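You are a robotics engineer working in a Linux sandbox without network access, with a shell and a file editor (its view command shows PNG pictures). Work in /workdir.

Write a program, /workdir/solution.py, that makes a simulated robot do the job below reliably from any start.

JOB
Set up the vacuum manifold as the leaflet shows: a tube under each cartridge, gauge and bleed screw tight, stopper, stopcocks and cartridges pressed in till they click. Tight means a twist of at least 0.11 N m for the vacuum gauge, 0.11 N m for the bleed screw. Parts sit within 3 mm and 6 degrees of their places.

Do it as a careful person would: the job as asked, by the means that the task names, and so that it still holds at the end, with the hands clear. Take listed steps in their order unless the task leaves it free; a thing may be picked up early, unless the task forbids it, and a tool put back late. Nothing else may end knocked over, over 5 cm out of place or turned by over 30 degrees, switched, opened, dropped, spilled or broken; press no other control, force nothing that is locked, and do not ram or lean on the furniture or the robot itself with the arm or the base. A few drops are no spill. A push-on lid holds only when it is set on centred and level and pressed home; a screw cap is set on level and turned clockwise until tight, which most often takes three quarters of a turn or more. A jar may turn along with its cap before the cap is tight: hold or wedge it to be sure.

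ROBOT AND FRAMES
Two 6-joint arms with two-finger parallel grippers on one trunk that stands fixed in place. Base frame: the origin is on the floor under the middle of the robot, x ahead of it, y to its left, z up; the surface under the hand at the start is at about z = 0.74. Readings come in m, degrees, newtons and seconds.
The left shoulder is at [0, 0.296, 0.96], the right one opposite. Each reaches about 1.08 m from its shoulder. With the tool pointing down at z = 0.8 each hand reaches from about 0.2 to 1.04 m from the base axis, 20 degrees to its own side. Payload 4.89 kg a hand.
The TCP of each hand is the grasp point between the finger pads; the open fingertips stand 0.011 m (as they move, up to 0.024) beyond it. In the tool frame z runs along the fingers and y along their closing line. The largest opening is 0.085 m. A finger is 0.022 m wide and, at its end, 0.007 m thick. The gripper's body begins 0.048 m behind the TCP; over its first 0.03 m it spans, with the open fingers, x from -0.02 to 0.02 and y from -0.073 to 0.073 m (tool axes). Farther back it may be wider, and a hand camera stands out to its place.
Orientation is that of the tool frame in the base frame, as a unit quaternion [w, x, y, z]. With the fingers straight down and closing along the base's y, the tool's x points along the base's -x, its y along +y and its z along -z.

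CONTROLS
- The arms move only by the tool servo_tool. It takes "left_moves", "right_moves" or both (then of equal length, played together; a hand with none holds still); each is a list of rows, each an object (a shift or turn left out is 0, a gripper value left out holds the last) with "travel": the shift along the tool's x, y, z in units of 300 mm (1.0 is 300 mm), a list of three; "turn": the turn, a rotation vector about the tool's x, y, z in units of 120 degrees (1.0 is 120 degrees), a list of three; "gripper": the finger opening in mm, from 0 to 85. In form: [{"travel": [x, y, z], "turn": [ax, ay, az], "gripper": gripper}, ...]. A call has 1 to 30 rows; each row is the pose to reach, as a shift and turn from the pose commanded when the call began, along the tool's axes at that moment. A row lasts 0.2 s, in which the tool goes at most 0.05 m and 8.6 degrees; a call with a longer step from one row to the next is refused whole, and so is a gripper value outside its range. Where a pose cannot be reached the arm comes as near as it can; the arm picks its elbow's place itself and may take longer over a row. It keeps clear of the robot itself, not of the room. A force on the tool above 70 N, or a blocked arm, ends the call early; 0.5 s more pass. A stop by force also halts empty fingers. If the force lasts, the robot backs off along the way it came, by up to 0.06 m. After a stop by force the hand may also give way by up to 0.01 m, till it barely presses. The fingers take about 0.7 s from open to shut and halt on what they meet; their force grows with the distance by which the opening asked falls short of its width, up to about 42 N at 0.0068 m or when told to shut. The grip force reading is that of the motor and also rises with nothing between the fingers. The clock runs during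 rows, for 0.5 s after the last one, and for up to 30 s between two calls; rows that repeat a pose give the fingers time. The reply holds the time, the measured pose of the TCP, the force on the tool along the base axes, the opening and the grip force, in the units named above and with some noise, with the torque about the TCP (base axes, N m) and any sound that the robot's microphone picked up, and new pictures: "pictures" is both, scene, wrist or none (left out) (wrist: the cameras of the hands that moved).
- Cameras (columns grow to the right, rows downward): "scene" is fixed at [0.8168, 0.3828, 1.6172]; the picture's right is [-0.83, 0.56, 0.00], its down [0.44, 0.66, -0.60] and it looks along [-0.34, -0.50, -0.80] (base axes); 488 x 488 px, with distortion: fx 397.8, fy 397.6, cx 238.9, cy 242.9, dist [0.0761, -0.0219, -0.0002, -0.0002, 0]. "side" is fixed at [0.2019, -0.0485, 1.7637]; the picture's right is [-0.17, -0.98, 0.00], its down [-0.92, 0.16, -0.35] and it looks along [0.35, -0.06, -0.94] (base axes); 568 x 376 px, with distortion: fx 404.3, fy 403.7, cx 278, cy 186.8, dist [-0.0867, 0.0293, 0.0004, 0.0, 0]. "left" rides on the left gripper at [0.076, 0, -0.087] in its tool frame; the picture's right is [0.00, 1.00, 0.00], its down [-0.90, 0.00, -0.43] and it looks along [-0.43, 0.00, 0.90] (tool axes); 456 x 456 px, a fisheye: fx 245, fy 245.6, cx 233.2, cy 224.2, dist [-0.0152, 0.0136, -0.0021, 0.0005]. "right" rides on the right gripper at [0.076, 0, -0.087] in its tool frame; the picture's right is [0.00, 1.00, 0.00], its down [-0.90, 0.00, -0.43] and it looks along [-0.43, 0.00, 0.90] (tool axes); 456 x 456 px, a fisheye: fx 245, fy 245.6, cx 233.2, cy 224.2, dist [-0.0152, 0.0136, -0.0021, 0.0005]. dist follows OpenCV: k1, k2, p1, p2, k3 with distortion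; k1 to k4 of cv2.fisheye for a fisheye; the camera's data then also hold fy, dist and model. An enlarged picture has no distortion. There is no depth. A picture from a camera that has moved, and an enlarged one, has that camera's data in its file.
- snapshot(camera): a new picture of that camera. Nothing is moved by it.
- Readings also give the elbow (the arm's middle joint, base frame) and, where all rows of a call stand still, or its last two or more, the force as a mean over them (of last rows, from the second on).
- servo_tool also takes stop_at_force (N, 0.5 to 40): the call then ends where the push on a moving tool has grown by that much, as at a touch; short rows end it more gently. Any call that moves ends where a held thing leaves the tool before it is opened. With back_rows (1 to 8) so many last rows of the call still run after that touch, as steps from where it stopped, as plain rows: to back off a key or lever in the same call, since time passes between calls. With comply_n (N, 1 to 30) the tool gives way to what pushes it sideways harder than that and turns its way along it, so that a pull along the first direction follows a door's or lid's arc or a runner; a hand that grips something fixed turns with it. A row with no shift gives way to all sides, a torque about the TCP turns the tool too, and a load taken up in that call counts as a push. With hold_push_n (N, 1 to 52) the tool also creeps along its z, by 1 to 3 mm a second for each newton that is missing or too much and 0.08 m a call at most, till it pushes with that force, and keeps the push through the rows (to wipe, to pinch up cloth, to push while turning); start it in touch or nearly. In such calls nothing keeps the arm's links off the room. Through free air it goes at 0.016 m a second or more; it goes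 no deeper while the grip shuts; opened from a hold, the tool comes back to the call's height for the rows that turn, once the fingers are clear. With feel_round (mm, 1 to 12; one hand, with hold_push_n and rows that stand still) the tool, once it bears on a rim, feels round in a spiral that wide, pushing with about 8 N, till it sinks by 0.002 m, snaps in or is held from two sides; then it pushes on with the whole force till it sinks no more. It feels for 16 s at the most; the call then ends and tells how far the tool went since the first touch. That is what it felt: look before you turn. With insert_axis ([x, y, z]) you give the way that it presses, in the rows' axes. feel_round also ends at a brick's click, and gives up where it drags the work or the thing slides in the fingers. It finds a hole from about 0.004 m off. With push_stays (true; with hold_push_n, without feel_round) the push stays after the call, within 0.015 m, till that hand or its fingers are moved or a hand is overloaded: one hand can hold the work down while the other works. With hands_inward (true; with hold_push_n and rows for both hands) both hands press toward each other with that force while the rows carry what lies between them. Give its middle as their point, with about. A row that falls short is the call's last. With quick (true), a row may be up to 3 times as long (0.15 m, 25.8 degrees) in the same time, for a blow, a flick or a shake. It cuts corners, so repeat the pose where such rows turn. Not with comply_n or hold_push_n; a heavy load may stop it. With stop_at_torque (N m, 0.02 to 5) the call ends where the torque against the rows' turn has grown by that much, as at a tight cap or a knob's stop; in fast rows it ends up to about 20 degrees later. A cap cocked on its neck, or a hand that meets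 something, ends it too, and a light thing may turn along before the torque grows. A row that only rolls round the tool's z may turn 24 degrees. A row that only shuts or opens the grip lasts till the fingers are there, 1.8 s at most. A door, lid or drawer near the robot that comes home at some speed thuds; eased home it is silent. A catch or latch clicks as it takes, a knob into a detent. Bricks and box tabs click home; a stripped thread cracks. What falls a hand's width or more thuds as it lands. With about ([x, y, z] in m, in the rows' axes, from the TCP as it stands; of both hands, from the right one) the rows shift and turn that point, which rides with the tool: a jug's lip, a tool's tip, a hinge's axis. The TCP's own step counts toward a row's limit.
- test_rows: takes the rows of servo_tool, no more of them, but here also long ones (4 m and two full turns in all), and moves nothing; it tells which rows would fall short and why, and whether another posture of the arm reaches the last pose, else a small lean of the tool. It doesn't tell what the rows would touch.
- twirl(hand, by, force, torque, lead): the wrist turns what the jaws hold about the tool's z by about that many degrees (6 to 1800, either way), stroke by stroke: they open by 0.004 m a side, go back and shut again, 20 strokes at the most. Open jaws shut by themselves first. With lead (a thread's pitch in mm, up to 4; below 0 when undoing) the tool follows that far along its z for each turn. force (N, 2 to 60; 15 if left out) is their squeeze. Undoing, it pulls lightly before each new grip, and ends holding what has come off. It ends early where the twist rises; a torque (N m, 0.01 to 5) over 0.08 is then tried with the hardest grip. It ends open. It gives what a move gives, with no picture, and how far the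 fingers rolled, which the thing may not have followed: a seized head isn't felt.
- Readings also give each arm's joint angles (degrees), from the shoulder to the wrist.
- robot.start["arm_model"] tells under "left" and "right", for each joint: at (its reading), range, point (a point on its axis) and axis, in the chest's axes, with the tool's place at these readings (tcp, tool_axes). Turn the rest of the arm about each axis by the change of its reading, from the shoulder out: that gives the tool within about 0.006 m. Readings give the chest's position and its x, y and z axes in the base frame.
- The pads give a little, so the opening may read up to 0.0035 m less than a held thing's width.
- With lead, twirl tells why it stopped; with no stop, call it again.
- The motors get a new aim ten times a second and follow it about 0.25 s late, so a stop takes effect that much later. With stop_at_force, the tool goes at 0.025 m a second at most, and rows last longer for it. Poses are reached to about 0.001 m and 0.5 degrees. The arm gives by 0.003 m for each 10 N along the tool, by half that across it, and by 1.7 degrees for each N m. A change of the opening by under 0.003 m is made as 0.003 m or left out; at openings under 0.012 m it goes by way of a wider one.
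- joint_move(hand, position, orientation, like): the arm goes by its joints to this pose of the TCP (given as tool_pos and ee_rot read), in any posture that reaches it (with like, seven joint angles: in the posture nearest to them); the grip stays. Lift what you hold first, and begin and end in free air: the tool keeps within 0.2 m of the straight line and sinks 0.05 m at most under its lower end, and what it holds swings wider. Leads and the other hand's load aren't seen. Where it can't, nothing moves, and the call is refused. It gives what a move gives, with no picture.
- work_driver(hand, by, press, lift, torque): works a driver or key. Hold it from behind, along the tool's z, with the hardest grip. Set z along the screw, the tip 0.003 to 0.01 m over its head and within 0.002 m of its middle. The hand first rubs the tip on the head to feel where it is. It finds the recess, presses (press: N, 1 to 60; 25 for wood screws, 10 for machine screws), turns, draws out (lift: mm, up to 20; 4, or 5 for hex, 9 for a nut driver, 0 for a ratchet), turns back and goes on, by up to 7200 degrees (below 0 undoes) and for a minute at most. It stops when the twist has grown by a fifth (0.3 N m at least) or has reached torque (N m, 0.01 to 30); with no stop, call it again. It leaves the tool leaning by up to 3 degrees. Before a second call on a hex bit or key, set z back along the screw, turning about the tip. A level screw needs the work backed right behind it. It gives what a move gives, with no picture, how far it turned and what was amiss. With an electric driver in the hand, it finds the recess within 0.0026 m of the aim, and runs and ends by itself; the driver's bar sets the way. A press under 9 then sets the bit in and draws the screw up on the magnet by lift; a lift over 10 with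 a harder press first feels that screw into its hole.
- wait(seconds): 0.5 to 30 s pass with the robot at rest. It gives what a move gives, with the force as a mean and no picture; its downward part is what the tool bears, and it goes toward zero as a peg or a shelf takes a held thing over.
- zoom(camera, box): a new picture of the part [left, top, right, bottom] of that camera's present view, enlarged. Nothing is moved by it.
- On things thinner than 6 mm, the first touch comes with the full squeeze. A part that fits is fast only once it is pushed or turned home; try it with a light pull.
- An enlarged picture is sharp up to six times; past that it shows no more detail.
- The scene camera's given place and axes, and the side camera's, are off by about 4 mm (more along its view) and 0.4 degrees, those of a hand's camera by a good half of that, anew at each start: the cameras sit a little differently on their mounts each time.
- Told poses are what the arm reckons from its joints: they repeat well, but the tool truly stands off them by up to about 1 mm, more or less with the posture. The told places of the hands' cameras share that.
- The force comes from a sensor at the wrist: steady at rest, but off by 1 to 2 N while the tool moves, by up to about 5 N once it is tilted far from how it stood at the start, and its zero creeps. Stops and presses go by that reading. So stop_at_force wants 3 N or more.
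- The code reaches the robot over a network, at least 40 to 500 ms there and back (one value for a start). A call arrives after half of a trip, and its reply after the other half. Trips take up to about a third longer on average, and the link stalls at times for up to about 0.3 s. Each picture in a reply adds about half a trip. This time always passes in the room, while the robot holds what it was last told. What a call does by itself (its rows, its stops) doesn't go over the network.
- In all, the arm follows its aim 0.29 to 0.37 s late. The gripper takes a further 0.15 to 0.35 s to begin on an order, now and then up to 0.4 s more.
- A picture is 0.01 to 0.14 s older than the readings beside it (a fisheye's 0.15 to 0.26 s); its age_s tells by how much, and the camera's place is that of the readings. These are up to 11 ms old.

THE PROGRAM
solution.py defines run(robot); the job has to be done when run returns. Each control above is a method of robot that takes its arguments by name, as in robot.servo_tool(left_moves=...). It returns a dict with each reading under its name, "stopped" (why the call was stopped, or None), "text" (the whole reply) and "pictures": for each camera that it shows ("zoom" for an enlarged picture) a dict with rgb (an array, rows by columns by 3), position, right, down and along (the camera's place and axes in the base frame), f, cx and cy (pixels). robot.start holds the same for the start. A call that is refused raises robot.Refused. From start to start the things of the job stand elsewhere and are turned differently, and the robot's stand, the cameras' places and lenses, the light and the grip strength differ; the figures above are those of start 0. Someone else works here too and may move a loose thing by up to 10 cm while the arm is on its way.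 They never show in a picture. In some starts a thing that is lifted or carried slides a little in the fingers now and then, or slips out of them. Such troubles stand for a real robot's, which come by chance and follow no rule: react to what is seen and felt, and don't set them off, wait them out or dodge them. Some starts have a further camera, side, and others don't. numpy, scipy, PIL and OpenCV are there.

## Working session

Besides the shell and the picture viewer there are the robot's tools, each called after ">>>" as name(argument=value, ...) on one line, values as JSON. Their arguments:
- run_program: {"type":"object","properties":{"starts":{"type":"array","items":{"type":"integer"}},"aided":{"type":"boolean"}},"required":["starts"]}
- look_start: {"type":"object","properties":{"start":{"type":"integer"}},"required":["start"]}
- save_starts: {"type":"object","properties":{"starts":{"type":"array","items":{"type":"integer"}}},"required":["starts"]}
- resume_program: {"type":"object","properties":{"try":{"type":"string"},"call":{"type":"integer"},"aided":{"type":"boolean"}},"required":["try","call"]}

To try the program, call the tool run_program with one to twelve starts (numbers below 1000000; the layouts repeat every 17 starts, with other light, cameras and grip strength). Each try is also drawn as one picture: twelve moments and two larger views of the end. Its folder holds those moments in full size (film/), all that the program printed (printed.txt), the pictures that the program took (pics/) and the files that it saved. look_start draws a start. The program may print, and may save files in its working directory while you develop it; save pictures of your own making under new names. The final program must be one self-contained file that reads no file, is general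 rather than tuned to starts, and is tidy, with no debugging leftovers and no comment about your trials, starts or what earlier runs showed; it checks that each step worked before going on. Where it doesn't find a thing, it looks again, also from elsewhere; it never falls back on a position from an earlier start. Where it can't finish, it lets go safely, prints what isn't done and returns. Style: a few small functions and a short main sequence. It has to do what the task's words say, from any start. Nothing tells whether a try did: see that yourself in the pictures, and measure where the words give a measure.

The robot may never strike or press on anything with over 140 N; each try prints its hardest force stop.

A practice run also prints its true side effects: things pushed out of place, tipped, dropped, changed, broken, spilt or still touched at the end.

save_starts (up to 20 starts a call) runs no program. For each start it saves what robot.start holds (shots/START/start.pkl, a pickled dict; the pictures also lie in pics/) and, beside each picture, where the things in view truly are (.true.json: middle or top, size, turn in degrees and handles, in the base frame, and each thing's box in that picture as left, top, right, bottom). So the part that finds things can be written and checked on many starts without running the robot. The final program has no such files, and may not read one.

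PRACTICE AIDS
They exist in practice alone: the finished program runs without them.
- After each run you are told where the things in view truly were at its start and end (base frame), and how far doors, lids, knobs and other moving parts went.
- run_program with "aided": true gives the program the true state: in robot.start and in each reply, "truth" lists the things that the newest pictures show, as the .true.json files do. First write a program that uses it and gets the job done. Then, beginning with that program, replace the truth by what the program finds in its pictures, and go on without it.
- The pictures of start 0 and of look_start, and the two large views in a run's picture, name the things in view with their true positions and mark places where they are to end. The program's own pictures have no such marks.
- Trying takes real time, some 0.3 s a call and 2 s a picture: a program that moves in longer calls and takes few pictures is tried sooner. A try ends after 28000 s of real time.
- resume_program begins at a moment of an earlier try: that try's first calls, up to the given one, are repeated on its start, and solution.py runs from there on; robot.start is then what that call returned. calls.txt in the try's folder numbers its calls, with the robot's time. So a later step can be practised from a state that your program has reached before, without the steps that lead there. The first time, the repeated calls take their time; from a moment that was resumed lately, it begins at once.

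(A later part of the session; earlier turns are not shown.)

```bash
cd /workdir; cat src/c_see.py; cat src/z_main.py
```

```text
# ---------------------------------------------------------------- pictures and edge fitting

HUES = {"red": 0, "yellow": 45, "green": 135, "blue": 222, "purple": 272}


class View:
    """An enlarged picture with the place of its camera."""

    def __init__(self, picture, hand, distance):
        axes = np.column_stack([picture[name] for name in ("right", "down", "along")])
        self.eye = spot(hand.tool, *hand.eye)
        self.frame = pose(Rotation.from_matrix(axes).as_matrix(), self.eye)
        self.told = pose(self.frame[:3, :3], np.multiply(picture["position"], 1000))  # DEV
        self.hand, self.distance = hand, distance
        self.hand_solids = placed(gripper(round(hand.gap)), hand.tool)[:10]
        self.focal, self.middle = picture["f"], np.array([picture["cx"], picture["cy"]])
        self.rgb = cv2.GaussianBlur(picture["rgb"].astype(np.float32), (0, 0), 0.8)
        self.size = np.array(self.rgb.shape[1::-1])
        keep(self, picture)  # DEV

    def project(self, points):
        local = (points - self.eye) @ self.frame[:3, :3]
        return self.middle + self.focal * local[..., :2] / np.maximum(local[..., 2:], 1)

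    def rays(self, pixels):
        slopes = (np.reshape(pixels, (-1, 2)) - self.middle) / self.focal
        return unit(np.column_stack([slopes, np.ones(len(slopes))]) @ self.frame[:3, :3].T)

    def on_level(self, pixels, height):
        rays = self.rays(pixels)
        return self.eye + rays * ((height - self.eye[2]) / np.minimum(rays[:, 2:], -1e-3))

    def shows(self, points, margin=2):
        pixels = self.project(points)
        return np.all((pixels >= margin) & (pixels < self.size - 1 - margin), axis=-1)

    def sample(self, image, points):
        pixels = self.project(points).astype(np.float32)
        return cv2.remap(image, pixels[..., 0], pixels[..., 1], cv2.INTER_LINEAR, borderMode=cv2.BORDER_REPLICATE)

    def paints(self):
        """For each paint, how surely each pixel has it. White and black are told by the surroundings."""
        balanced = self.rgb / np.median(self.rgb[::4, ::4], axis=(0, 1))
        hue = cv2.cvtColor(balanced, cv2.COLOR_RGB2HSV)[..., 0]
        vivid = np.clip((np.ptp(balanced, axis=2) / (balanced.max(2) + 0.15) - 0.27) / 0.14, 0, 1)
        maps = {name: vivid * (np.abs((hue - middle + 180) % 360 - 180) < 25) for name, middle in HUES.items()}
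        grey = np.log(balanced.mean(2) + 0.1)
        window = int(min(11 * self.focal / self.distance, 41))
        grey -= cv2.resize(ndimage.median_filter(grey[4::8, 4::8], window), grey.shape[::-1])
        maps["white"] = np.clip(grey / 0.22, 0, 1) * (1 - vivid)
        maps["black"] = np.clip((-grey - 0.2) / 0.45, 0, 1) * (1 - vivid) * self.beside(self.hand_solids)
        return maps

    def covered(self, points, solids):
        """Which of the points lie behind these solids."""
        return np.any([np.zeros(len(points), bool), *(solid.hides(points, self.eye) for solid in solids)], axis=0)

    def sees(self, points, hiders):
        seen = self.shows(points)
        seen[seen] = ~self.covered(points[seen], [*hiders, *self.hand_solids])
        return seen

    def beside(self, solids):
        """A picture that is 0 on these solids and 1 beside them."""
        pixels = np.indices(self.size // 4).T * 4 + 1.5
        free = ~self.covered(self.eye + 2000 * self.rays(pixels), solids)
        return cv2.resize(cv2.erode(np.float32(free).reshape(pixels.shape[:2]), None), self.rgb.shape[1::-1])

    def hit(self, pixel, solids):
        """The point of the solids that a pixel shows."""
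        ray, point = self.rays(pixel)[0], self.eye
        for _ in range(25):
            point = point + ray * clearance([point], solids, reach=100)
        return point


# An edge is a row of point, tangent and contrast: 1 where the left side, seen from above, is the
# brighter one, -1 where it is the darker one, 0 where it may be either.

def circle(x, y, z, radius, contrast, count=24):
    angles = np.arange(count) * 2 * np.pi / count
    cos, sin, one = np.cos(angles), np.sin(angles), np.ones(count)
    return np.column_stack([x + radius * cos, y + radius * sin, z * one, -sin, cos, 0 * one, contrast * one])


def segment(start, end, contrast, spacing=5):
    length = norm(np.subtract(end, start))
    count = max(2, int(length / spacing))
    points = np.add(start, np.outer((np.arange(count) + 0.5) / count, np.subtract(end, start)))
    return np.column_stack([points, np.tile([*np.subtract(end, start) / length, contrast], (count, 1))])


def rectangle(x, y, z, contrast, spacing=5):
    corners = [(x[0], y[0], z), (x[1], y[0], z), (x[1], y[1], z), (x[0], y[1], z)]
    return np.vstack([segment(a, b, contrast, spacing) for a, b in zip(corners, corners[1:] + corners[:1])])


def measure_edges(view, edges, frame, span, hiders=()):
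    """Looks across each edge for its place: points, normals, offsets and strengths (0 to 1)."""
    points, tangents = apply(frame, edges[:, :3]), edges[:, 3:6] @ frame[:3, :3].T
    seen = view.sees(points, hiders)
    points, tangents, contrast = points[seen], tangents[seen], edges[seen, 6:]
    if not len(points):
        return points, points, np.zeros(0), np.zeros(0)
    normals = unit(np.cross(points - view.eye, tangents))
    pixel = norm(frame[:3, 3] - view.eye) / view.focal
    reach = max(span, 1.5 * pixel)
    step = max(0.5 * pixel, reach / 12)
    offsets = np.arange(-int(reach / step) - 4, int(reach / step) + 5) * step
    profiles = view.sample(view.rgb, points[:, None] + normals[:, None] * offsets[:, None])
    slopes = ndimage.gaussian_filter1d(profiles, 1.2, axis=1, order=1) * max(1, 1.3 * pixel / step)
    rise = np.sqrt((slopes ** 2).mean(2)) * ((contrast == 0) | (contrast * slopes.sum(2) < 0))
    peaks = (rise >= np.roll(rise, 1, 1)) & (rise >= np.roll(rise, -1, 1)) & (np.abs(offsets) <= reach)
    strength = peaks * rise / (rise + 0.025 * (profiles.mean(2) + 25))
    best = np.clip(np.argmax(strength * (1 - 0.4 * (offsets / reach) ** 2), axis=1), 1, len(offsets) - 2)
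    rows = np.arange(len(points))
    left, top, right = (rise[rows, best + k] for k in (-1, 0, 1))
    fine = np.clip((right - left) / np.maximum(2 * (2 * top - left - right), 1e-9), -0.5, 0.5)
    return points, normals, offsets[best] + fine * step, strength[rows, best]


def robust_solve(matrix, offsets, strengths, scale, stiffness, pull=0):
    solution = np.zeros(matrix.shape[1])
    for width in (2 * scale, scale, scale, scale / 2):
        weighted = matrix.T * (strengths / (1 + ((offsets - matrix @ solution) / width) ** 2)) ** 2
        solution = np.linalg.solve(weighted @ matrix + np.diag(stiffness), weighted @ offsets + pull)
    return solution


def motion_rows(frame, points, normals):
    """How far each edge moves for a small shift (mm) and turn (degrees) of the frame in its own axes."""
    arms, normals = apply(inv(frame), points), normals @ frame[:3, :3]
    return np.column_stack([normals, np.radians(np.cross(arms, normals))])


def nudged(frame, step):
    return frame @ shift(*step[:3]) @ turn(step[3:], 1)


# How far a pose may be off, in mm along its axes and degrees about them.
UPRIGHT, ON_LEVEL, ANY_WAY = (9, 9, 5, 0, 0, 20), (9, 9, 0, 0, 0, 20), (9, 9, 9, 20, 20, 30)


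def fit(views, model, frame, slack, spans=(4, 2.5, 1.5, 0.8, 0.5), hiders=(), axes=None):
    """Moves a model till its edges lie on those of the pictures. Gives its pose and a score of 0 to 1.

    The slack counts in the given axes. A round part may also seem a little thicker or thinner than it is.
    """
    axes = frame if axes is None else axes
    offset = inv(axes) @ frame
    stiffness, moved = (0.4 / np.maximum([*slack, 0.3 * isinstance(model, Part)], 1e-4)) ** 2, np.zeros(7)
    for span in spans:
        found = [measure_edges(view, model.edges(view, frame), frame, span, hiders) for view in views]
        points, normals, offsets, strengths = (np.concatenate(column) for column in zip(*found))
        if len(points) < 12:
            return frame, 0
        swell = np.sum(unit(apply(inv(frame), points) * (1, 1, 0)) * (normals @ frame[:3, :3]), axis=1)
        matrix = np.column_stack([motion_rows(axes, points, normals), swell])
        step = robust_solve(matrix, offsets, strengths, max(span / 2, 0.3), stiffness, -stiffness * moved)
        axes, moved = nudged(axes, step[:6]), moved + (*step[:6], 0)
        frame = axes @ offset
    fit.swell = step[6]  # DEV
    pixel = max(norm(frame[:3, 3] - view.eye) / view.focal for view in views)
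    return frame, np.mean(strengths / (1 + ((offsets - matrix @ step) / max(0.3, 0.8 * pixel)) ** 4))


def search(view, model, frames, cell=1.5):
    """Slides a model about from each of these poses over a picture laid flat. Gives the poses found, best first."""
    height = spot(frames[0], *model.middle)[2]
    corners = view.on_level(np.array([(0, 0), (1, 0), (0, 1), (1, 1)]) * view.size, height)[:, :2]
    low = np.maximum(corners.min(0), view.eye[:2] - 400)
    shape = [fft.next_fast_len(int(n)) for n in (np.minimum(corners.max(0), view.eye[:2] + 400) - low) / cell + 1]
    grid = np.dstack([*(np.indices(shape) * cell + low[:, None, None]), np.full(shape, height)])
    flatten = cv2.GaussianBlur(np.log(view.sample(view.rgb, grid) + 25).mean(2), (0, 0), 0.7)
    slope = np.gradient(flatten, axis=0) + 1j * np.gradient(flatten, axis=1)
    field = fft.fft2(slope / (np.abs(slope) + 0.04) * view.shows(grid, 4))
    found = []
    for frame in frames:
        marks = np.vstack([model.middle, model.marks[:, :3]])
        places = view.on_level(view.project(apply(frame, marks)), height)[:, :2]
        cells = np.rint((places[1:] - places[0]) / cell).astype(int) % shape
        stamp = np.zeros(shape, np.complex64)
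        np.add.at(stamp, tuple(cells.T), model.marks[:, 3:6] @ frame[:2, :3].T @ (1j, -1) * model.marks[:, 6])
        scores = fft.ifft2(field * fft.fft2(stamp).conj()).real
        middle = spot(frame, *model.middle)
        peak = view.on_level(view.project(grid[np.unravel_index(scores.argmax(), shape)]), middle[2])[0]
        found.append((scores.max(), shift(*peak - middle) @ frame))
    return [frame for _, frame in sorted(found, key=lambda item: -item[0])]
# ---------------------------------------------------------------- the job

STEPS = [(RACK, lay_in), *((tube, set_in) for tube in TUBES), (LID, lay_in), *((screw, screw_in) for screw in SCREWS),
         *((part, click_in) for part in (STOPPER, *STOPCOCKS, *CARTRIDGES))]
ATTEMPTS = 14


def do_step(bench, thing, fasten):
    if thing in bench.seated: return  # DEV
    checkpoint(bench, thing)  # DEV
    for _ in range(ATTEMPTS):
        try:
            install(bench, thing, fasten)
        except Trouble as trouble:
            print(f"{thing.name}: {trouble}")
            note('TROUBLE', trouble)  # DEV
        if thing in bench.seated:
            return
    if thing in FITTINGS and not any(hand.thing for hand in bench.hands): return  # DEV
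    raise Trouble(f"the {thing.name} could not be put in")


def withdraw(bench, hand):
    """Lays down what a hand still holds and takes it away."""
    try:
        if hand.thing:
            set_down(bench, hand)
        bench.park(hand)
    except Trouble as trouble:
        print(trouble)


def run(robot):
    bench = Bench(robot)
    try:
        calibrate(bench)
        find_everything(bench)
        for thing, fasten in STEPS:
            do_step(bench, thing, fasten)
    except Trouble as trouble:
        print("Stopped:", trouble)
    for hand in bench.hands:
        withdraw(bench, hand)
    print("Not done:", ", ".join(thing.name for thing, _ in STEPS if thing not in bench.seated) or "nothing")
```

```bash
cd /workdir; cat src/g_plan.py; cat dev.py; cat t_stop3.py
```

```text
# ---------------------------------------------------------------- choosing grasps

HOVER = 45


@functools.cache
def grasps_across(part, low, high, width):
    """Grasps on a stretch of a part that come from its +x side, square or at a slant."""
    pad = np.array([(x, 0, z) for x in range(-11, 12) for z in range(-37, 1)])
    girth = max(section[0] for section in part.sections) + 1.5
    free_from = max(spot(grasp.pose, z=fingertip(grasp.width))[2] for grasp in part.tops) - 1
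    grasps = []
    for lean, depth in itertools.product(range(-90, 91, 15), (3, 4.5, 5.5, 7, 11, 15)):
        slant = turn(Y, lean - 90)
        across, _, along = apply(slant, pad).T
        sink = -depth - across.min()
        beside, on_axis = along[np.abs(across + sink) < girth], along[np.abs(across + sink + 2.2) < 0.7]
        for offset in np.linspace(high - beside.max(), low + 1 - beside.min(), 2 if lean or high - low < 10 else 5):
            contact = min(high, on_axis.max() + offset) - max(low, on_axis.min() + offset)
            if contact > 4.5:
                grasps.append(Grasp(shift(sink, 0, offset) @ slant @ shift(z=-fingertip(width)), width, width + 10,
                                    40 / contact + 30 / min(depth, 8) + 30 / width,
                                    "pass" if beside.max() + offset < free_from else "shift"))
    return grasps


def grasps_by_ends(part):
    return [Grasp(shift(-depth, aside, part.length / 2) @ turn(Y, -90) @ turn(Z, 90) @ shift(z=-fingertip(part.length)),
                  part.length, min(85, part.length + 11), 10 + abs(aside) + 30 / depth, "shift")
            for depth in (3, 5, 7) for aside in (0, -4, 4, -7.5, 7.5)]


def grasps_over_fin(part):
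    """Grasps across body and fin of a stopcock that rests on both."""
    square = [grasp for high in (22, 28, 31) for grasp in grasps_across(part, high - 15, high, 20)
              if grasp.pose[0, 2] < -0.99 and spot(grasp.pose, z=fingertip(20))[0] < -5]
    return [grasp._replace(pose=turn(Z, roll * side) @ shift(y=-3.4 * side) @ grasp.pose, cost=grasp.cost + 40)
            for side in (1, -1) for roll in (110, 118, 102) for grasp in square]


def all_grasps(thing, frame):
    """The grasps on a thing that come from above as it lies."""
    grasps = list(thing.tops)
    if isinstance(thing, Part):
        up = np.degrees(np.arctan2(frame[2, 1], frame[2, 0]))
        rolls = ROUND[::2] if abs(frame[2, 2]) > 0.7 else (0, -12, 12, -25, 25, -40, 40)
        sides = [grasp for hold in thing.holds for grasp in grasps_across(thing, *hold)] + grasps_by_ends(thing)
        sides = [grasp._replace(pose=spin @ grasp.pose) for spin in (turn(Z, up + roll) for roll in rolls) for grasp in sides]
        sides += grasps_over_fin(thing) if thing.fin else []
        grasps += [grasp._replace(pose=grasp.pose @ flip) for flip in (np.eye(4), turn(Z, 180)) for grasp in sides]
    return [grasp for grasp in grasps if frame[2, :3] @ grasp.pose[:3, 2] < -0.6]


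def grasp_room(thing, frame, grasp, solids):
    """The clearance of the fingers from other things as they come and shut; below 0 if they don't get there."""
    tool, own = frame @ grasp.pose, placed(thing.solids, frame)
    least = gripper_room(tool, grasp.opening, solids)
    if least < 0 or gripper_room(tool, grasp.width + 1, own) < 0.2:
        return -1
    for back in (0, 8, 18, 30):
        if gripper_room(tool @ shift(z=-back), grasp.opening, own) < 1:
            return -1
        least = min(least, gripper_room(tool @ shift(z=-back), grasp.opening, solids))
    return least


def upright_over(part, frame, tool):
    """The pose nearest to the tool's in which the fingers point straight down round a part's top."""
    return frame_along(-Z, tool[:3, 0], spot(frame @ part.tops[0].pose))


def placement(bench, hand, thing, held, opening):
    """The best pose of the tool with the thing in its seat, or None. The camera looks along the row."""
    seat, solids = bench.seat_of(thing), bench.solids(without=thing)
    toward = bench.at[thing.seat.carrier][:3, 0] * (-1 if thing is BLEED else 1)
    tools = [seat @ turn(Z, yaw) @ inv(held) for yaw in thing.seat.yaws]
    tools.sort(key=lambda tool: angle_between(tool, hand.park) + 400 * norm(tool[:3, 0] - toward))
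    for margin, tool in itertools.product((2.5, 0.5), tools):
        poses = [tool, shift(z=thing.seat.rise + 20) @ tool] + [upright_over(thing, seat, tool)] * (thing in SCREWS)
        if all(hand.arm_fits(step, solids) for step in poses) and gripper_room(tool, opening, solids) > margin:
            return tool
    return None


def meeting(bench, giver, part, held, width, margin=1):
    """A grasp for the other hand and a pose of the part at which that can take it over, or None."""
    taker, giving, solids = giver.other, inv(held), bench.solids(without=part)
    fingers = placed(gripper(round(width)) + gripper(round(width + 10))[:4], giving)
    toward, tank = bench.at[part.seat.carrier][:3, 0], bench.at[TANK][:3, 3]
    options = []
    for grasp in part.tops:
        seated = bench.seat_of(part) @ grasp.pose
        options.append((grasp.cost + 25 * abs(grasp.pose[:3, 1] @ giving[:3, 1])
                        - (10 * seated[:3, 0] @ toward if part.fin else 0), grasp))
    for _, grasp in sorted(options, key=lambda option: option[0]):
        if (min(gripper_room(grasp.pose, gap, fingers) for gap in (grasp.width, grasp.opening)) < margin
                or gripper_room(grasp.pose, grasp.width + 1, part.solids) < 0.2
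                or placement(bench, taker, part, inv(grasp.pose), grasp.opening) is None):
            continue
        facing = (giving[:3, 2] - grasp.pose[:3, 2]) * giver.chain.side
        upright = inv(frame_along(facing, giving[:3, 2] + grasp.pose[:3, 2], part.middle))
        for height, ahead, roll, swing in itertools.product(
                (100, 150, 220), (-170, -230), (0, 25, -25, 60, -60, 90, -90, 180), (0, 25, -25)):
            place = np.array([tank[0] + ahead, -40, TABLE + height])
            frame = shift(*place) @ turn(Z, swing) @ turn(Y, -roll) @ frame_along(Y, -Z) @ upright
            give, take = frame @ giving, frame @ grasp.pose
            ends = [(giver, give), (giver, give @ shift(z=-HOVER)), (taker, take), (taker, take @ shift(z=-2 * HOVER))]
            if (all(hand.chain.reaches(tool) for hand, tool in ends)
                    and all(hand.arm_fits(tool, solids) and gripper_room(tool, 40, solids) > 20 for hand, tool in ends)
                    and taker.arm_fits(take, giver.body(give))):
                return grasp, frame
    return None


def choose_grasp(bench, thing):
    """The hand and the grasp that suit a thing best as it lies, if any."""
    frame = bench.at[thing]
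    lowest = apply(frame, skin(thing.solids))[:, 2].min()
    level = lowest if isinstance(thing, Part) and abs(lowest - TABLE) < 4 else TABLE
    solids = bench.solids(without=thing, level=level - 0.5)
    table, others = solids[:1], solids[1:]
    options = []
    for grasp in all_grasps(thing, frame):
        tool = frame @ grasp.pose
        if apply(tool, skin(gripper(round(grasp.width, 1))[:4]))[:, 2].min() > level + 0.8:
            missed = sum(apart(tool, miss) < 10 and angle_between(tool, miss) < 12 for miss in bench.misses)
            options += [(grasp.cost + effort(hand, tool) + 0.5 * (180 - tilt_of(tool)) + 30 * missed, hand, grasp)
                        for hand in bench.hands if hand.chain.reaches(tool)]
    options.sort(key=lambda option: option[0])
    near = {hand: solids + hand.other.body(hand.other.park) for hand in bench.hands}

    @functools.cache
    def room(index, opening):
        _, hand, grasp = options[index]
        tool, grasp = frame @ grasp.pose, grasp._replace(opening=opening)
        if not all(hand.arm_fits(tool @ shift(z=-back), near[hand]) for back in (0, HOVER)):
            return -1
        least = grasp_room(thing, frame, grasp, others) if gripper_room(tool, opening, table) > 1 else -1
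        hover = hand.chain.joints(tool @ shift(z=-HOVER))
        return least if least > 0 and hand.room_along([hover], bench.solids(), opening + 10) > 2 else -1

    for use, margin, narrower in (("seat", 2.5, 0), ("seat", 1, 0), ("pass", 2.5, 0), ("pass", 1.2, 0),
                                  ("shift", 2.5, 0), ("shift", 1.2, 0), ("shift", 1.2, 4.5)):
        for index, (_, hand, grasp) in enumerate(options):
            if use not in (grasp.use, "shift") or room(index, grasp.opening - narrower) < margin:
                continue
            if (use == "seat" and placement(bench, hand, thing, inv(grasp.pose), grasp.opening) is not None
                    or use == "pass" and meeting(bench, hand, thing, inv(grasp.pose), grasp.width) or use == "shift"):
                note('plan', thing.name, hand.name, use, 'w', grasp.width, 'less', narrower, 'room', float(room(index, grasp.opening - narrower)), brief(frame @ grasp.pose))  # DEV
                return hand, grasp._replace(use=use, opening=grasp.opening - narrower)
    return None, None


def freeing_moves(bench, part):
    """Moves along the table that take a part away from its neighbours, best first."""
    points = apply(bench.at[part], skin(part.solids))
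    things = bench.solids(without=part)[1 + len(bench.room):]
    fixed = bench.fixed()

    def freedom(move):
        return min(clearance(points + move, things), 22) + clearance(points + move, bench.room, reach=150) / 5

    moves = []
    for angle, length in itertools.product(range(0, 360, 15), (25, 50, 80, 110)):
        move = spot(turn(Z, angle), length)
        swept = points + np.linspace(0, move, 12)[:, None]
        if clearance(swept, fixed) > max(min(clearance(points, fixed), 1) - 2, -6) and freedom(move) > freedom(0) + 5:
            brush = min(clearance(swept, things), 0)
            moves.append((freedom(move) + 2 * brush - length / 10, move * min(1, 50 / length)))
    return [move for _, move in sorted(moves, key=lambda item: -item[0])]


def choose_push(bench, part):
    """A hand, its pose with the shut fingertips beside a part and a move that shoves that to a freer place, if any."""
    solids, fixed = bench.solids(without=part), bench.fixed()
    middle, points = middle_of(part, bench.at[part]), apply(bench.at[part], skin(part.solids))
    pokes = from_above((0, 0, 0), 0, 0) + from_above((0, 0, 0), 0, 0, leans=(20, 40), aside=11)
    tips = apply(np.array([poke.pose for poke in pokes]), skin(gripper(0)[:2]))
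    for depth, move in itertools.product((3, -3.5), freeing_moves(bench, part)):
        way = unit(move)
        behind = ((middle - points) @ way)[np.abs((middle - points) @ np.cross(Z, way)) < 12].max()
        options = []
        for poke, tip in zip(pokes, tips):
            tip = tip[tip[:, 2] < 14]
            tool = shift(*middle - depth * Z - way * (behind + (tip @ way).max() + 2.5)) @ poke.pose
            options += [(poke.cost + effort(hand, tool) + 30 * abs(tool[:3, 0] @ way), hand, tool) for hand in bench.hands]
        for _, hand, tool in sorted(options, key=lambda option: option[0]):
            steps = [tool @ shift(z=-HOVER)] + [shift(*move * share) @ tool for share in (0, 0.33, 0.67, 1.1)]
            if (all(map(hand.chain.reaches, steps)) and gripper_room(tool, 0, solids) > 1.2
                    and all(hand.arm_fits(step, solids) and gripper_room(step, 0, fixed) > 1.2 for step in steps)):
                note('push', part.name, hand.name, brief(tool), move)  # DEV
                return hand, tool, move
    return None
import glob,json,pickle,time,sys
import numpy as np, cv2
from mont import mont
np.set_printoptions(precision=2,suppress=True,linewidth=170)
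def keep(*a): pass
def trace(*a): pass
def note(*a): pass
for f in sorted(glob.glob('/workdir/src/[a-y]_*.py')): exec(compile(open(f).read(),f,'exec'))
class FakeHand:
    def __init__(s): s.eye=CAMERA[:3,3]; s.tool=np.eye(4); s.gap=85; s.load=[]
def loadview(path,hand=None):
    path=path.replace('.png','').replace('.json','')
    c=json.load(open(path+'.json')); c['rgb']=cv2.imread(path+'.png')[:,:,::-1].copy()
    if hand is None: hand=FakeHand(); hand.tool=shift(*(np.array(c['position'])*1000-CAMERA[:3,3]))
    v=View(c,hand,(c['position'][2]*1000-745)/max(.3,-c['along'][2])); v.raw=c['rgb']; return v
def draw(v,items,scale=1.0,gamma=0.7):
    im=np.ascontiguousarray((255*(v.raw[:,:,::-1]/255.)**gamma).astype(np.uint8))
    im=cv2.resize(im,None,fx=scale,fy=scale,interpolation=cv2.INTER_CUBIC)
    for model,T,*col in items:
        for u in v.project(apply(T,model.edges(v,T)[:,:3])):
            u=(u+.5)*scale-.5
            if np.abs(u).max()<5000: cv2.circle(im,(int(u[0]*16),int(u[1]*16)),12,col[0] if col else (255,0,255),-1,cv2.LINE_AA,4)
    return im
def truth(s):
    out={}
    for f in glob.glob(f'/workdir/shots/{s%17}/pics/*.true.json'):
        for t in json.load(open(f))['things']: out[(t['name'],tuple(t['centre']))]=t
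    return list(out.values())
def runviews(run):
    """views of a try, with the tool, gap and mount error they were taken with"""
    out=[]; f=open(run+'/views.pkl','rb'); files=sorted(glob.glob(run+'/pics/*_zoom.png'),key=lambda p:int(p.split('/')[-1].split('_')[0])); recs=[]
    while True:
        try: recs.append(pickle.load(f))
        except EOFError: break
    files=files[-len(recs):] if len(files)>len(recs) else files
    for r,p in zip(recs,files):
        h=FakeHand(); h.name=r['hand']; h.eye=r['eye']; h.tool=r['tool']; h.gap=r['gap']
        v=loadview(p,h); v.tool=r['tool']; v.gap=r['gap']; v.n=r['n']; v.distance=r.get('distance',v.distance); v.other=r['other']; v.path=p; h.tool=v.tool
        assert np.abs(v.told-r['told']).max()<0.2,(p,r['n'])
        out.append(v)
    return out
def sheet(path,ims,cols):
    h,w=ims[0].shape[:2]; rows=-(-len(ims)//cols); out=np.zeros((rows*h,cols*w,3),np.uint8)
    for i,im in enumerate(ims): out[i//cols*h:i//cols*h+h,i%cols*w:i%cols*w+w]=im
    cv2.imwrite(path,out)
def brief(T):
    return '(%.1f %.1f %.1f yaw %.1f tilt %.1f)'%(*T[:3,3],yaw_of(T),np.degrees(np.arccos(np.clip(T[2,2],-1,1))))
class FakeRobot:
    def __init__(s,start): s.start=pickle.load(open(f'/workdir/shots/{start%17}/start.pkl','rb'))
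def fakebench(start=0):
    b=Bench(FakeRobot(start))
    for h in b.hands: h.tool=h.park.copy()
    return b
def things(): return {t.name:t for t in [TANK,RACK,LID,PLATE,STAND,*TUBES,*FITTINGS]}
def loadstate(path,start=0):
    st=pickle.load(open(path,'rb')); T=things(); b=fakebench(start)
    b.at={T[n]:f for n,f in st['at'].items()}; b.seated=[T[n] for n in st['seated']]; b.room=surroundings(b.at[PLATE]); return b
def delta(axes,a,b):
    d=inv(axes)@b@inv(a)@axes
    return 'd[%.1f %.1f %.1f | %.1f %.1f %.1f]'%(*d[:3,3],*Rotation.from_matrix(d[:3,:3]).as_rotvec(degrees=True))
def show(*a): pass
def runfits(run):
    F=[]; f=open(run+'/fits.pkl','rb')
    while True:
        try: F.append(pickle.load(f))
        except EOFError: return F
def notes_by_view(run):
    "the first note after each zoom"
    out={}; n=None
    for l in open(run+'/log.txt'):
        if ' zoom ' in l[:12]: n=int(l.split()[0])
        elif l.startswith('##') and n is not None: out.setdefault(n,[]).append(l[3:].strip())
    return out
from dev import *
ALL=[]
for arg in sys.argv[1:]:
    run,ns=arg.split(':'); run='runs/'+run; V={v.n:v for v in runviews(run)}
    for n in map(int,ns.split(',')):
        v=V[n]; t=time.time()
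        s,f=sight_part(v,STOPPER,v.on_level(v.size/2,740)[0])
        print(run,n,'%.1fs %.2f'%(time.time()-t,s),f is not None and brief(f))
        im=draw(v,[(STOPPER,f)] if s else [],.8,.75); cv2.putText(im,'%d %.2f'%(n,s),(5,20),0,.7,(0,255,255),2); ALL.append(im)
sheet('v/a.png',ALL,5)
```

```bash
cd /workdir; cat src/d_models.py; cat src/b_arm.py
```

```text
# ---------------------------------------------------------------- the things
# Large things have x along their row of holes (gauge end first), y away from the printed numbers
# and their origin in the middle of their underside. Small parts have z along their axis and their
# origin at the tip of their stem.

TABLE = 740
TIGHT = 0.17
PORTS = np.arange(-70, 71, 28)
TUBE_SEATS = np.arange(-76, 77, 38)
BOSS = 119
RIM = 97
ROUND = range(0, 360, 15)
LEANS, SLANTS = (0, 15, -15, 30, -30), (45, -45, 60, -60)

# A grasp is the tool's pose in a thing's frame, the width gripped, the opening to come with, a cost
# and what it is good for: to "seat" the thing, to "pass" it to the other hand or only to "shift" it.
Grasp = namedtuple("Grasp", "pose width opening cost use")

# A seat is the thing that carries it, the pose on that, the turns about z that are as good, and the
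# height over it from which the way leads straight down.
Seat = namedtuple("Seat", "carrier pose yaws rise")


def from_above(tip, width, opening, cost=0, yaws=ROUND, leans=(0,), aside=0):
    """Grasps with the fingertips at this point; at yaw 0 they close along the thing's y."""
    return [Grasp(flat(*tip, yaw) @ DOWN @ turn(Y, lean) @ shift(aside, 0, -fingertip(width)), width, opening,
                  cost + abs(lean), "seat") for lean in leans for yaw in yaws]


class Pads:
    """The edges of a hand's own finger pads, by which its camera is calibrated."""

    def edges(self, view, frame):
        tip, lines = fingertip(view.hand.gap), []
        for side in (1, -1):
            y = side * view.hand.gap / 2
            lines += [segment((11, y + 1.75 * side, tip - 35), (11, y + 1.75 * side, tip - 4), -side, 1),
                      segment((11, y + 6.85 * side, tip - 35), (11, y + 6.85 * side, tip - 4), side, 1),
                      segment((10.4, y + 0.5 * side, tip - 1), (10.4, y + 6 * side, tip - 1), side, 0.4),
                      segment((-11, y, tip - 28), (-11, y, tip - 5), side, 1),
                      segment((-7, y, tip), (7, y, tip), side, 1)]
        return np.vstack(lines)


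class Fixture:
    """A large thing.

    marks are edges on one level, to search by. slab (half length, half width, low, high, contrast)
    is a block whose outline shows. glances are the points to look at for an exact measure, and
    sure is the least score of a fit that is believed.
    """

    def __init__(self, name, solids, marks, more=(), slab=None, glass=(), glances=(), sure=0.5, tops=(), seat=None):
        self.name, self.opaque, self.solids = name, solids, [*solids, *glass]
        self.marks, self.more, self.slab = np.vstack(marks), more, slab
        self.glances, self.sure, self.tops, self.seat = glances, sure, tops, seat
        self.middle = np.array([0, 0, self.marks[0, 2]])

    def edges(self, view, frame):
        lines = [self.marks, *self.more]
        if self.slab:
            x, y, low, high, contrast = self.slab
            corners = np.array([(-x, -y), (x, -y), (x, y), (-x, y)])
            eye = spot(inv(frame), *view.eye)[:2]
            for a, b in zip(corners, np.roll(corners, -1, 0)):
                z = low if (eye - a) @ (a + b) > 0 else high
                lines.append(segment((*a, z), (*b, z), contrast, min(5, norm(b - a) / 30)))
        lines = np.vstack(lines)
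        return lines[~view.covered(apply(frame, lines[:, :3]), placed(self.opaque, frame))]


def tube_stand(count):
    """The tube stand with tubes left in its last seats."""
    rims = [circle(x, 0, 79, radius, side) for x in TUBE_SEATS[5 - count:] for radius, side in ((8, 1), (6.9, -1))]
    holes = [circle(x, 0, 32, 8.8, -1) for x in TUBE_SEATS[:5 - count]]
    marks, more = (rims, holes) if count > 2 else (holes, rims)
    return Fixture("tube stand", [box((-99, 99), (-25, 25), (0, 32))], marks, more, slab=(99, 25, 0.3, 31.7, 0), sure=0.42)


TANK = Fixture(
    "tank", [box((-149, 149), (-50, 50), (0, 4))],
    [rectangle((-135.7, -95.3), (-48.8, -38.8), 4, 1, 1.5), rectangle((-149, 149), (-50, 50), 4, -1, 8)],
    slab=(149, 50, 0.3, 3.7, -1), glances=[(-105, -45, 4), (105, -45, 4)], sure=0.33,
    glass=[box((-143.5, 143.5), (-36.5, 36.5), (4, 9)), box((143.5, 170), (-7, 7), (10, 40))]
    + [box((-143.5, 143.5), (32.5 * side, 36.5 * side), (9, RIM)) for side in (1, -1)]
    + [box((139.5 * side, 143.5 * side), (-36.5, 36.5), (9, RIM)) for side in (1, -1)])
RACK = Fixture(
    "rack", [box((-98, 98), (-14, 14), (0, 45)), box((-138, 138), (-14, 14), (0, 4)),
             box((-104, -98), (-31, 31), (0, 76)), box((98, 104), (-31, 31), (0, 76))],
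    [circle(x, 0, 45, 8.5, -1) for x in PORTS]
    + [segment((-90 * side, -13.9 * side, 45), (90 * side, -13.9 * side, 45), 1, 8) for side in (1, -1)],
    [rectangle((x - 3, x + 3), (-31, 31), 75.8, 0, 4) for x in (-101, 101)]
    + [segment((-90, y, 0.2), (90, y, 0.2), 0, 6) for y in (-13.9, 13.9)],
    glances=[(-55, 0, 45), (55, 0, 45)], seat=Seat(TANK, shift(z=9), (0, 180), 100),
    tops=[grasp for x in (-101, 101) for grasp in from_above((x, 0, 53), 6, 26, 0, (90, -90), LEANS + SLANTS)])
LID = Fixture(
    "lid", [box((-145, 145), (-38, 38), (6, 13.5)), box((-139, 139), (-32, 32), (0, 6)),
            box((-88, 88), (-13, 13), (13.5, 29.8)), cylinder(10, 13.5, 25.8, -BOSS), cylinder(10, 13.5, 25.8, BOSS)],
    [circle(x, 0, 30, 10.9, -1, 32) for x in PORTS[:5]] + [circle(x, 0, 30, 4.35, 1, 8) for x in PORTS[:5]],
    [circle(PORTS[5], 0, 28.9, 2.3, -1, 12)] + [circle(x, 0, 25.7, 9.9, 0, 20) for x in (-BOSS, BOSS)],
    slab=(145, 38, 6.3, 13.2, 0), glances=[(-65, 0, 30), (65, 0, 30)], seat=Seat(TANK, shift(z=91), (0,), 20),
    tops=from_above((0, 0, 16.5), 26, 46, 0, (0, 180)) + from_above((0, 0, 19), 26, 46, 0, (0, 180), LEANS[1:]))
WIDE_HOLES = [(0, -48, 12), (80, -48, 12)]
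PLATE = Fixture(
    "parts plate", [box((-98.5, 98.5), (-72.5, 66.5), (0, 12))],
    [circle(x, y, 12, 3, -1, 10) for x in range(-80, 81, 40) for y in (48, 0)]
    + [circle(-80, -48, 12, 3, -1, 10)] + [circle(*hole, 5.5, -1, 12) for hole in WIDE_HOLES])
STAND = tube_stand(5)

# The places on the large things where holes and marks look like small parts.
LOOKALIKES = {PLATE: [cylinder(2, 11, 13).at(shift(x, y)) for x, y, _ in WIDE_HOLES],
              LID: [box((-90, 60), (-13, 13), (28, 31)), cylinder(7, 13, 26, -BOSS), cylinder(7, 13, 26, BOSS)],
              **{fixture: fixture.opaque for fixture in (TANK, RACK, STAND)}}


def surroundings(plate):
    """The walls, the window sill, the leaflets and the other kit, which stand round the parts plate."""
    leaflets = [box((0, 10), y, (0, 312)).at(shift(x) @ turn(Y, 30))
                for x, y in ((146, (-271, 149)), (119, (730, 1150)))]
    return placed([box((-900, 700), (-400, -278), (0, 1500)), box((350, 700), (-400, 1600), (0, 1500)),
                   box((272, 400), (191, 1600), (160, 208)), box((-95, 100), (612, 760), (0, 65)),
                   box((-190, 100), (815, 1200), (0, 130)), *leaflets], shift(*plate[:3, 3]))


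class Part:
    """A small part made of sections (radius, low, high, paint) and perhaps a fin.

    tops are the grasps by which it is put into its seat; holds are the stretches (low, high, width)
    by which it can be picked up from the side. lie is its tilt when it lies on the table.
    """

    def __init__(self, name, sections, seat, tops, holds, fin=None, more=(), sure=0.45, lie=90):
        self.name, self.sections, self.seat, self.tops, self.holds, self.fin = name, sections, seat, tops, holds, fin
        self.solids = self.opaque = [cylinder(*section[:3]) for section in sections] + [fin] * bool(fin)
        self.paints = [section[3] for section in sections] + [sections[-1][3]] * bool(fin)
        self.length, self.sure, self.lie = sections[-1][2], sure, lie
        self.middle = np.array([0, 0, self.length / 2])
        self.glances = [self.middle]
        self.rims = np.vstack([*more, *(circle(0, 0, z, radius - 0.2, 0, int(4 * radius + 8))
                                        for radius, low, high, _ in sections for z in (high - 0.15, low + 0.15)[:1 + (high - low > 1.5)])])

    def edges(self, view, frame):
        eye = spot(inv(frame), *view.eye)
        lines = [self.rims]
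        for radius, low, high, _ in self.sections:
            spread = np.arccos(min(1, radius / np.hypot(eye[0], eye[1])))
            for angle in np.arctan2(eye[1], eye[0]) + np.array([spread, -spread]):
                x, y = radius * np.cos(angle), radius * np.sin(angle)
                if high - low > 3 and spread > 0.5:
                    lines.append(segment((x, y, low + 1), (x, y, high - 1), 0, 1.2))
        if self.fin:
            (x, _, z), (dx, dy, dz) = self.fin.frame[:3, 3], self.fin.half - 0.2
            for y in (-dy, dy):
                corners = [(x - dx, y, z - dz), (x + dx, y, z - dz), (x + dx, y, z + dz), (x - dx, y, z + dz)]
                lines += [segment(a, b, 0, 1) for a, b in zip(corners, corners[1:])]
        lines = np.vstack(lines)
        return lines[~view.covered(apply(frame, lines[:, :3]), placed(self.solids, frame))]


STEM = (2.15, 0, 9)
TUBES = [Part(f"tube {number}", [(6, 0, 3, "white"), (8, 3, 52, "white"), (8, 52, 68, "white"), (8.1, 68, 75, "white")],
              Seat(RACK, shift(x, 0, 4.5), ROUND, 95), from_above((0, 0, 55), 16, 28) + from_above((0, 0, 64), 16, 28, 40),
              [(4, 30, 16), (25, 52, 16), (50, 75, 16)], more=[circle(0, 0, 75, 6.9, -1, 32)], sure=0.3)
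         for number, x in enumerate(PORTS[:5], 1)]
THREAD = [(4.5, 0, 9, "yellow"), (8, 9, 17, "yellow")]
GAUGE = Part("gauge", [*THREAD, (20.1, 17, 35, "steel"), (18.3, 35, 36.2, "white")],
             Seat(LID, shift(-BOSS, 0, 17), ROUND, 22),
             from_above((0, 0, 22), 40, 56, leans=LEANS) + from_above((0, 0, 28), 40, 56, 40)
             + from_above((0, 0, 18), 40, 54, leans=SLANTS), [(9, 15.8, 16), (17, 36, 40)])
BLEED = Part("bleed screw", [*THREAD, (14.1, 17, 31, "yellow")], Seat(LID, shift(BOSS, 0, 17), ROUND, 22),
             from_above((0, 0, 19), 28, 43, leans=LEANS) + from_above((0, 0, 24), 28, 43, 40)
             + from_above((0, 0, 16), 28, 42, leans=SLANTS), [(9, 15.8, 16), (17, 31, 28)])
STOPPER = Part("stopper", [(*STEM, "black"), (6.5, 9, 25, "black")], Seat(LID, shift(PORTS[5], 0, 21), ROUND, 20),
               from_above((0, 0, 13), 13, 25) + from_above((0, 0, 18), 13, 25, 40), [(0, 7.5, 4.3), (9, 25, 13)])
STOPCOCKS = [Part(f"{colour} stopcock", [(*STEM, "white"), (6.5, 9, 35, colour)], Seat(LID, flat(x, 0, 21, -90), (0,), 20),
                  from_above((3.5, 0, 17), 20, 32, 0, (90, -90)) + from_above((0, 0, 29), 13, 23, 60),
                  [(0, 7.5, 4.3), (29, 35, 13)], box((6, 13.5), (-2, 2), (12, 28)), [circle(0, 0, 33.6, 2.4, -1, 16)])
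             for colour, x in zip(HUES, PORTS)]
CARTRIDGES = [Part(f"{colour} cartridge", [(*STEM, "white"), (7.75, 9, 27, "white"), (7.75, 27, 68.5, colour),
                                           (7.75, 68.5, 71, "white"), (10.5, 71, 73, "white")],
                   Seat(LID, shift(x, 0, 47), ROUND, 20),
                   from_above((0, 0, 37), 15.5, 29, leans=(-45,), aside=-6) + from_above((0, 0, 44), 15.5, 27, 20, leans=(-45,), aside=1),
                   [(9, 28, 15.5), (9, 19, 15.5), (0, 7.5, 4.3), (25, 47, 15.5), (46, 68, 15.5)],
                   more=[circle(0, 0, 73, 6.7, 0, 24)], lie=87.5)
              for colour, x in zip(HUES, PORTS)]
SCREWS = [GAUGE, BLEED]
FITTINGS = [*SCREWS, STOPPER, *STOPCOCKS, *CARTRIDGES]
# ---------------------------------------------------------------- the arms

UPPER_ARM, FOREARM, SIDESTEP, WRIST, TOOL = 425, 392, 134, 100, 242
JOINT_RANGE = np.array([(-110, 110), (-60, 100), (14, 148), (-40, 235), (22, 158), (-170, 170)])
GIVE = 0.52
CAMERA = shift(76, 0, -87) @ turn(Y, -25.5) @ turn(Z, 90)


def fingertip(gap):
    """How far the fingertips stand beyond the TCP at this opening."""
    return np.sqrt(57.15 ** 2 - (gap / 2 - 5.5) ** 2) - 32.9


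@functools.cache
def gripper(gap):
    """The gripper's solids in the tool frame; the two pads come first."""
    tip, y = fingertip(gap), gap / 2
    fingers = [((-11, 11), (y, y + 6.8), (tip - 37, tip)),
               ((-8, 8), (y + 6.8, y + 13), (tip - 37, tip - 6)),
               ((-20, 20), (y + 1, y + 16), (tip - 62, tip - 37)),
               ((-14, 14), (y + 16, y / 2 + 45), (-58, tip - 44)),
               ((-20, 20), (0, 66 + gap / 12), (-97, -58))]
    return ([box(x, np.multiply(side, ys), z) for x, ys, z in fingers for side in (1, -1)]
            + [box((-20, 20), (-25, 25), (-58, -46)), cylinder(40, -200, -97),
               box((-55, -31), (-20, 20), (-116, -78)), box((36, 97), (-17, 17), (-120, -83))])


def gripper_room(tool, gap, solids):
    """The clearance of the empty gripper at this pose."""
    parts = gripper(round(gap, 1))
    near = [solid for solid in solids if solid.half.max() < 40 and solid.distance(tool[:3, 3]) < 70]
    least = clearance(apply(tool, skin(parts)), solids)
    return min(least, clearance(apply(inv(tool), skin(near)), parts)) if near and least > 0 else least


class Chain:
    """The kinematics of one arm, elbow up. side is 1 for the right arm and -1 for the left."""

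    def __init__(self, side, base):
        self.side, self.base = side, np.array(base, float)

    def joints(self, tool):
        """The joint angles for a tool pose; out of range where it is too near or too far."""
        axis = tool[:3, 2]
        wrist = tool[:3, 3] - TOOL * axis - self.base
        radius = max(np.hypot(wrist[0], wrist[1]), SIDESTEP)
        swing = np.arctan2(wrist[1], wrist[0]) - self.side * np.arcsin(SIDESTEP / radius)
        out = np.array([np.cos(swing), np.sin(swing), 0])
        lean = np.arctan2(axis @ out, axis[2]) - np.pi / 2
        link = np.sin(lean) * out + np.cos(lean) * Z
        ahead, up = (wrist - WRIST * link) @ out, (wrist - WRIST * link)[2]
        cosine = (ahead ** 2 + up ** 2 - UPPER_ARM ** 2 - FOREARM ** 2) / (2 * UPPER_ARM * FOREARM)
        elbow = np.arccos(np.clip(cosine, -1, 1)) * (radius > SIDESTEP + 60)
        lift = np.arctan2(ahead, up) - np.arctan2(FOREARM * np.sin(elbow), UPPER_ARM + FOREARM * cosine)
        return np.degrees([
            self.side * swing, lift, elbow, (lift + elbow - lean + np.pi) % (2 * np.pi) - np.pi / 2,
            np.arccos(np.clip(self.side * axis @ np.cross(Z, out), -1, 1)),
            np.arctan2(self.side * tool[:3, 1] @ link, -tool[:3, 0] @ link)])

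    def reaches(self, tool):
        angles = self.joints(tool)
        return bool(np.all((angles > JOINT_RANGE[:, 0]) & (angles < JOINT_RANGE[:, 1])))

    def shape(self, angles):
        """The tool pose at these joint angles, and the arm as balls (middles and radii)."""
        swing, lift, elbow, pitch, bend, roll = np.radians(angles)
        out = np.array([np.cos(swing), self.side * np.sin(swing), 0])
        inward = self.side * np.cross(Z, out)
        lean = lift + elbow - pitch + np.pi / 2
        upper, fore, link, square = (np.sin(a) * out + np.cos(a) * Z
                                     for a in (lift, lift + elbow, lean, lean + np.pi / 2))
        axis = np.cos(bend) * inward + np.sin(bend) * square
        x = -np.cos(roll) * link - self.side * np.sin(roll) * np.cross(axis, link)
        knee = self.base + UPPER_ARM * upper
        end = knee + FOREARM * fore
        wrist = end + SIDESTEP * inward + WRIST * link
        rods = [(self.base + 138 * inward, knee + 138 * inward, 6, 60),
                (knee + 25 * inward, knee + 150 * inward, 3, 60),
                (knee + 7 * inward, end + 7 * inward, 8, 42),
                (end - 13 * inward, end + 127 * inward, 4, 42),
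                (end + SIDESTEP * inward - 15 * link, wrist + 10 * link, 3, 42),
                (wrist - 20 * axis, wrist + 60 * axis, 3, 42)]
        middles = np.vstack([np.linspace(a, b, count) for a, b, count, _ in rods])
        radii = np.concatenate([np.full(count, radius) for _, _, count, radius in rods])
        return pose(np.column_stack([x, np.cross(axis, x), axis]), wrist + TOOL * axis), middles, radii


class Hand:
    """One arm with its gripper and camera. What slips from it is noted in lost."""

    def __init__(self, robot, name, lost):
        self.robot, self.name, self.lost, self.heard = robot, name, lost, ""
        base = np.add(robot.start["chest position"], robot.start["arm_model"][name]["point"][0]) * 1000
        self.chain = Chain(1 if name == "right" else -1, base)
        self.lens = robot.start["pictures"][name]
        self.eye = CAMERA[:3, 3]
        self.park = shift(400, -340 * self.chain.side, 1100) @ DOWN
        self.thing = self.grasp = self.held = self.tries = self.other = None
        self.read(robot.start)
        self.aim = self.tool

    @property
    def load(self):
        return placed(self.thing.solids, self.held) if self.thing else []

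    def read(self, reply):
        w, x, y, z = reply[self.name + "_ee_rot"]
        self.tool = pose(Rotation.from_quat([x, y, z, w]).as_matrix(),
                         np.multiply(reply[self.name + "_tool_pos"], 1000))
        self.gap = reply[self.name + "_finger_gap"] * 1000
        self.force = np.array(reply[self.name + "_contact_force"])  # DEV
        self.torque = np.array(reply[self.name + "_torque"])  # DEV

    def call(self, control, **arguments):
        try:
            reply = getattr(self.robot, control)(**arguments)
        except self.robot.Refused as refusal:
            raise Trouble(f"a call for the {self.name} arm was refused: {refusal}") from refusal
        self.read(reply)
        self.other.read(reply)
        self.aim, self.heard = self.tool, self.heard + reply["text"]
        trace(self, control, arguments, reply)  # DEV
        for hand in (self, self.other):
            if hand.thing and hand.gap < 0.3:
                thing, hand.thing = hand.thing, None
                self.lost[thing] = hand.tool @ hand.held
                raise Trouble(f"the {thing.name} slipped from the fingers")
        return reply

    def servo(self, tools, gap=None, **options):
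        """Sends the tool through these poses, one a row. Rows count from the aim, the pose last commanded."""
        rows = [{"travel": (step[:3, 3] / 300).tolist(), "turn": (spin_of(step) / 120).tolist()}
                | ({} if gap is None else {"gripper": float(np.clip(gap, 0, 85))}) for step in inv(self.aim) @ tools]
        reply = self.call("servo_tool", **{self.name + "_moves": rows}, **options)
        if not reply["stopped"] and "hold_push_n" not in options and apart(tools[-1], self.tool) < 5:
            self.aim = between(tools[-1], self.tool, 0.2)
        return reply

    def line(self, goal, step=25, rest=2, **options):
        """Moves straight to the goal and rests there for some rows."""
        count = int(min(30 - rest, max(apart(self.aim, goal) / step, angle_between(self.aim, goal) / 7) + 1))
        return self.servo([between(self.aim, goal, (k + 1) / count) for k in range(count)] + [goal] * rest, **options)

    def stay(self, rows, **options):
        return self.servo([self.aim] * rows, **options)

    def press(self, force, **options):
        """Pushes straight down with this force, which leaves the aim deeper than the tool."""
        self.stay(8, hold_push_n=force, insert_axis=(-self.aim[2, :3]).tolist(), **options)
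        self.aim = shift(z=-GIVE * force) @ self.tool

    def grip(self, gap):
        self.stay(2, gap=gap)
        return self.gap

    def body(self, tool):
        """The arm's links, its gripper and its load as solids, with the tool at this pose."""
        _, middles, radii = self.chain.shape(self.chain.joints(tool))
        links = [Solid(shift(*middle), (radius + 15,) * 3, True) for middle, radius in zip(middles, radii)]
        return links + placed(gripper(round(self.gap)) + self.load, tool)

    def arm_fits(self, tool, solids):
        """Whether the arm reaches this pose with its links well clear of the solids."""
        if not self.chain.reaches(tool):
            return False
        _, middles, radii = self.chain.shape(self.chain.joints(tool))
        return clearance(middles, solids, radii) > 12

    def room_along(self, path, solids, gap):
        """The least clearance of the arm, gripper and load over a list of joint angles."""
        tools, middles, radii = map(np.array, zip(*map(self.chain.shape, path)))
        points = apply(tools, skin(gripper(round(gap)) + self.load))
        own = norm(points[:, ::7, None] - middles[:, None, :17], axis=-1) - radii[:, None, :17]
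        return min(clearance(points, solids), clearance(middles, solids, radii), own.min() - 10)

    def route(self, goal, solids, gap):
        """Joint angles in short steps that lead to the goal clear of the solids, or None."""
        start, end = self.chain.joints(self.aim), self.chain.joints(goal)
        at_start, at_end = self.room_along([start], solids, gap), self.room_along([end], solids, gap)
        best, most = None, min(6, at_start - 1, at_end - 1)
        for stops in self.detours(goal) if at_end > 0 else ():
            if all(map(self.chain.reaches, stops)):
                corners = [start, *map(self.chain.joints, stops), end]
                path = np.vstack([self.steps(a, b) for a, b in zip(corners, corners[1:])])
                room = self.room_along(path, solids, gap)
                if room >= most:
                    best, most = path, room
                if room >= min(20, at_start - 1, at_end - 1):
                    break
        return best

    def detours(self, goal):
        yield []
        top = max(self.tool[2, 3], goal[2, 3])
        for height in (top, top + 50, top + 110):
            over = [shift(z=height - end[2, 3]) @ end for end in (self.tool, goal)]
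            yield from ([over[0]], [over[1]], over)
        yield from ([self.park], [self.park, over[1]], [over[0], self.park], [over[0], self.park, over[1]])
        chance = np.random.default_rng(0)
        for _ in range(150):
            yield [shift(*chance.uniform((-150, -100, 0), (30, 100, 200))) @ end for end in (self.tool, goal)]

    def steps(self, start, end):
        tools = [self.chain.shape(angles)[0] for angles in np.linspace(start, end, 9)]
        count = 8 * max(max(norm(a[:3, 3] - b[:3, 3]) / 44, angle_between(a, b) / 7.6)
                        for a, b in zip(tools, tools[1:]))
        return np.linspace(start, end, int(count) + 2)[1:]

    def travel(self, goal, solids, gap=None):
        """Moves through free air to the goal, round the solids and the other arm."""
        solids = solids + self.other.body(self.other.tool)
        path = self.route(goal, solids, self.gap if gap is None else gap) if self.chain.reaches(goal) else None
        if path is None:
            raise Trouble(f"the {self.name} arm has no free way")
        tools = [self.chain.shape(angles)[0] for angles in path] + [goal] * 2
        for piece in np.array_split(tools, -(-len(tools) // 24)):
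            if self.servo(piece, gap)["stopped"]:
                raise Trouble(f"the {self.name} arm was stopped on its way")
        if norm(self.tool[:3, 3] - goal[:3, 3]) > 10:
            raise Trouble(f"the {self.name} arm fell short")

    def look(self, point, width):
        """An enlarged picture that spans about this width around a point."""
        local = spot(inv(self.tool @ CAMERA), *point)
        off_axis = np.arctan2(norm(local[:2]), local[2])
        middle = (self.lens["cx"], self.lens["cy"]) + self.lens["f"] * off_axis * unit(local[:2])
        half = max(38, self.lens["f"] * np.arctan(width / 2 / norm(local)))
        middle = np.clip(middle, half, np.array(self.lens["rgb"].shape[1::-1]) - half)
        corners = [int(round(v)) for v in (*(middle - half), *(middle + half))]
        return View(self.robot.zoom(camera=self.name, box=corners)["pictures"]["zoom"], self, norm(local))
```

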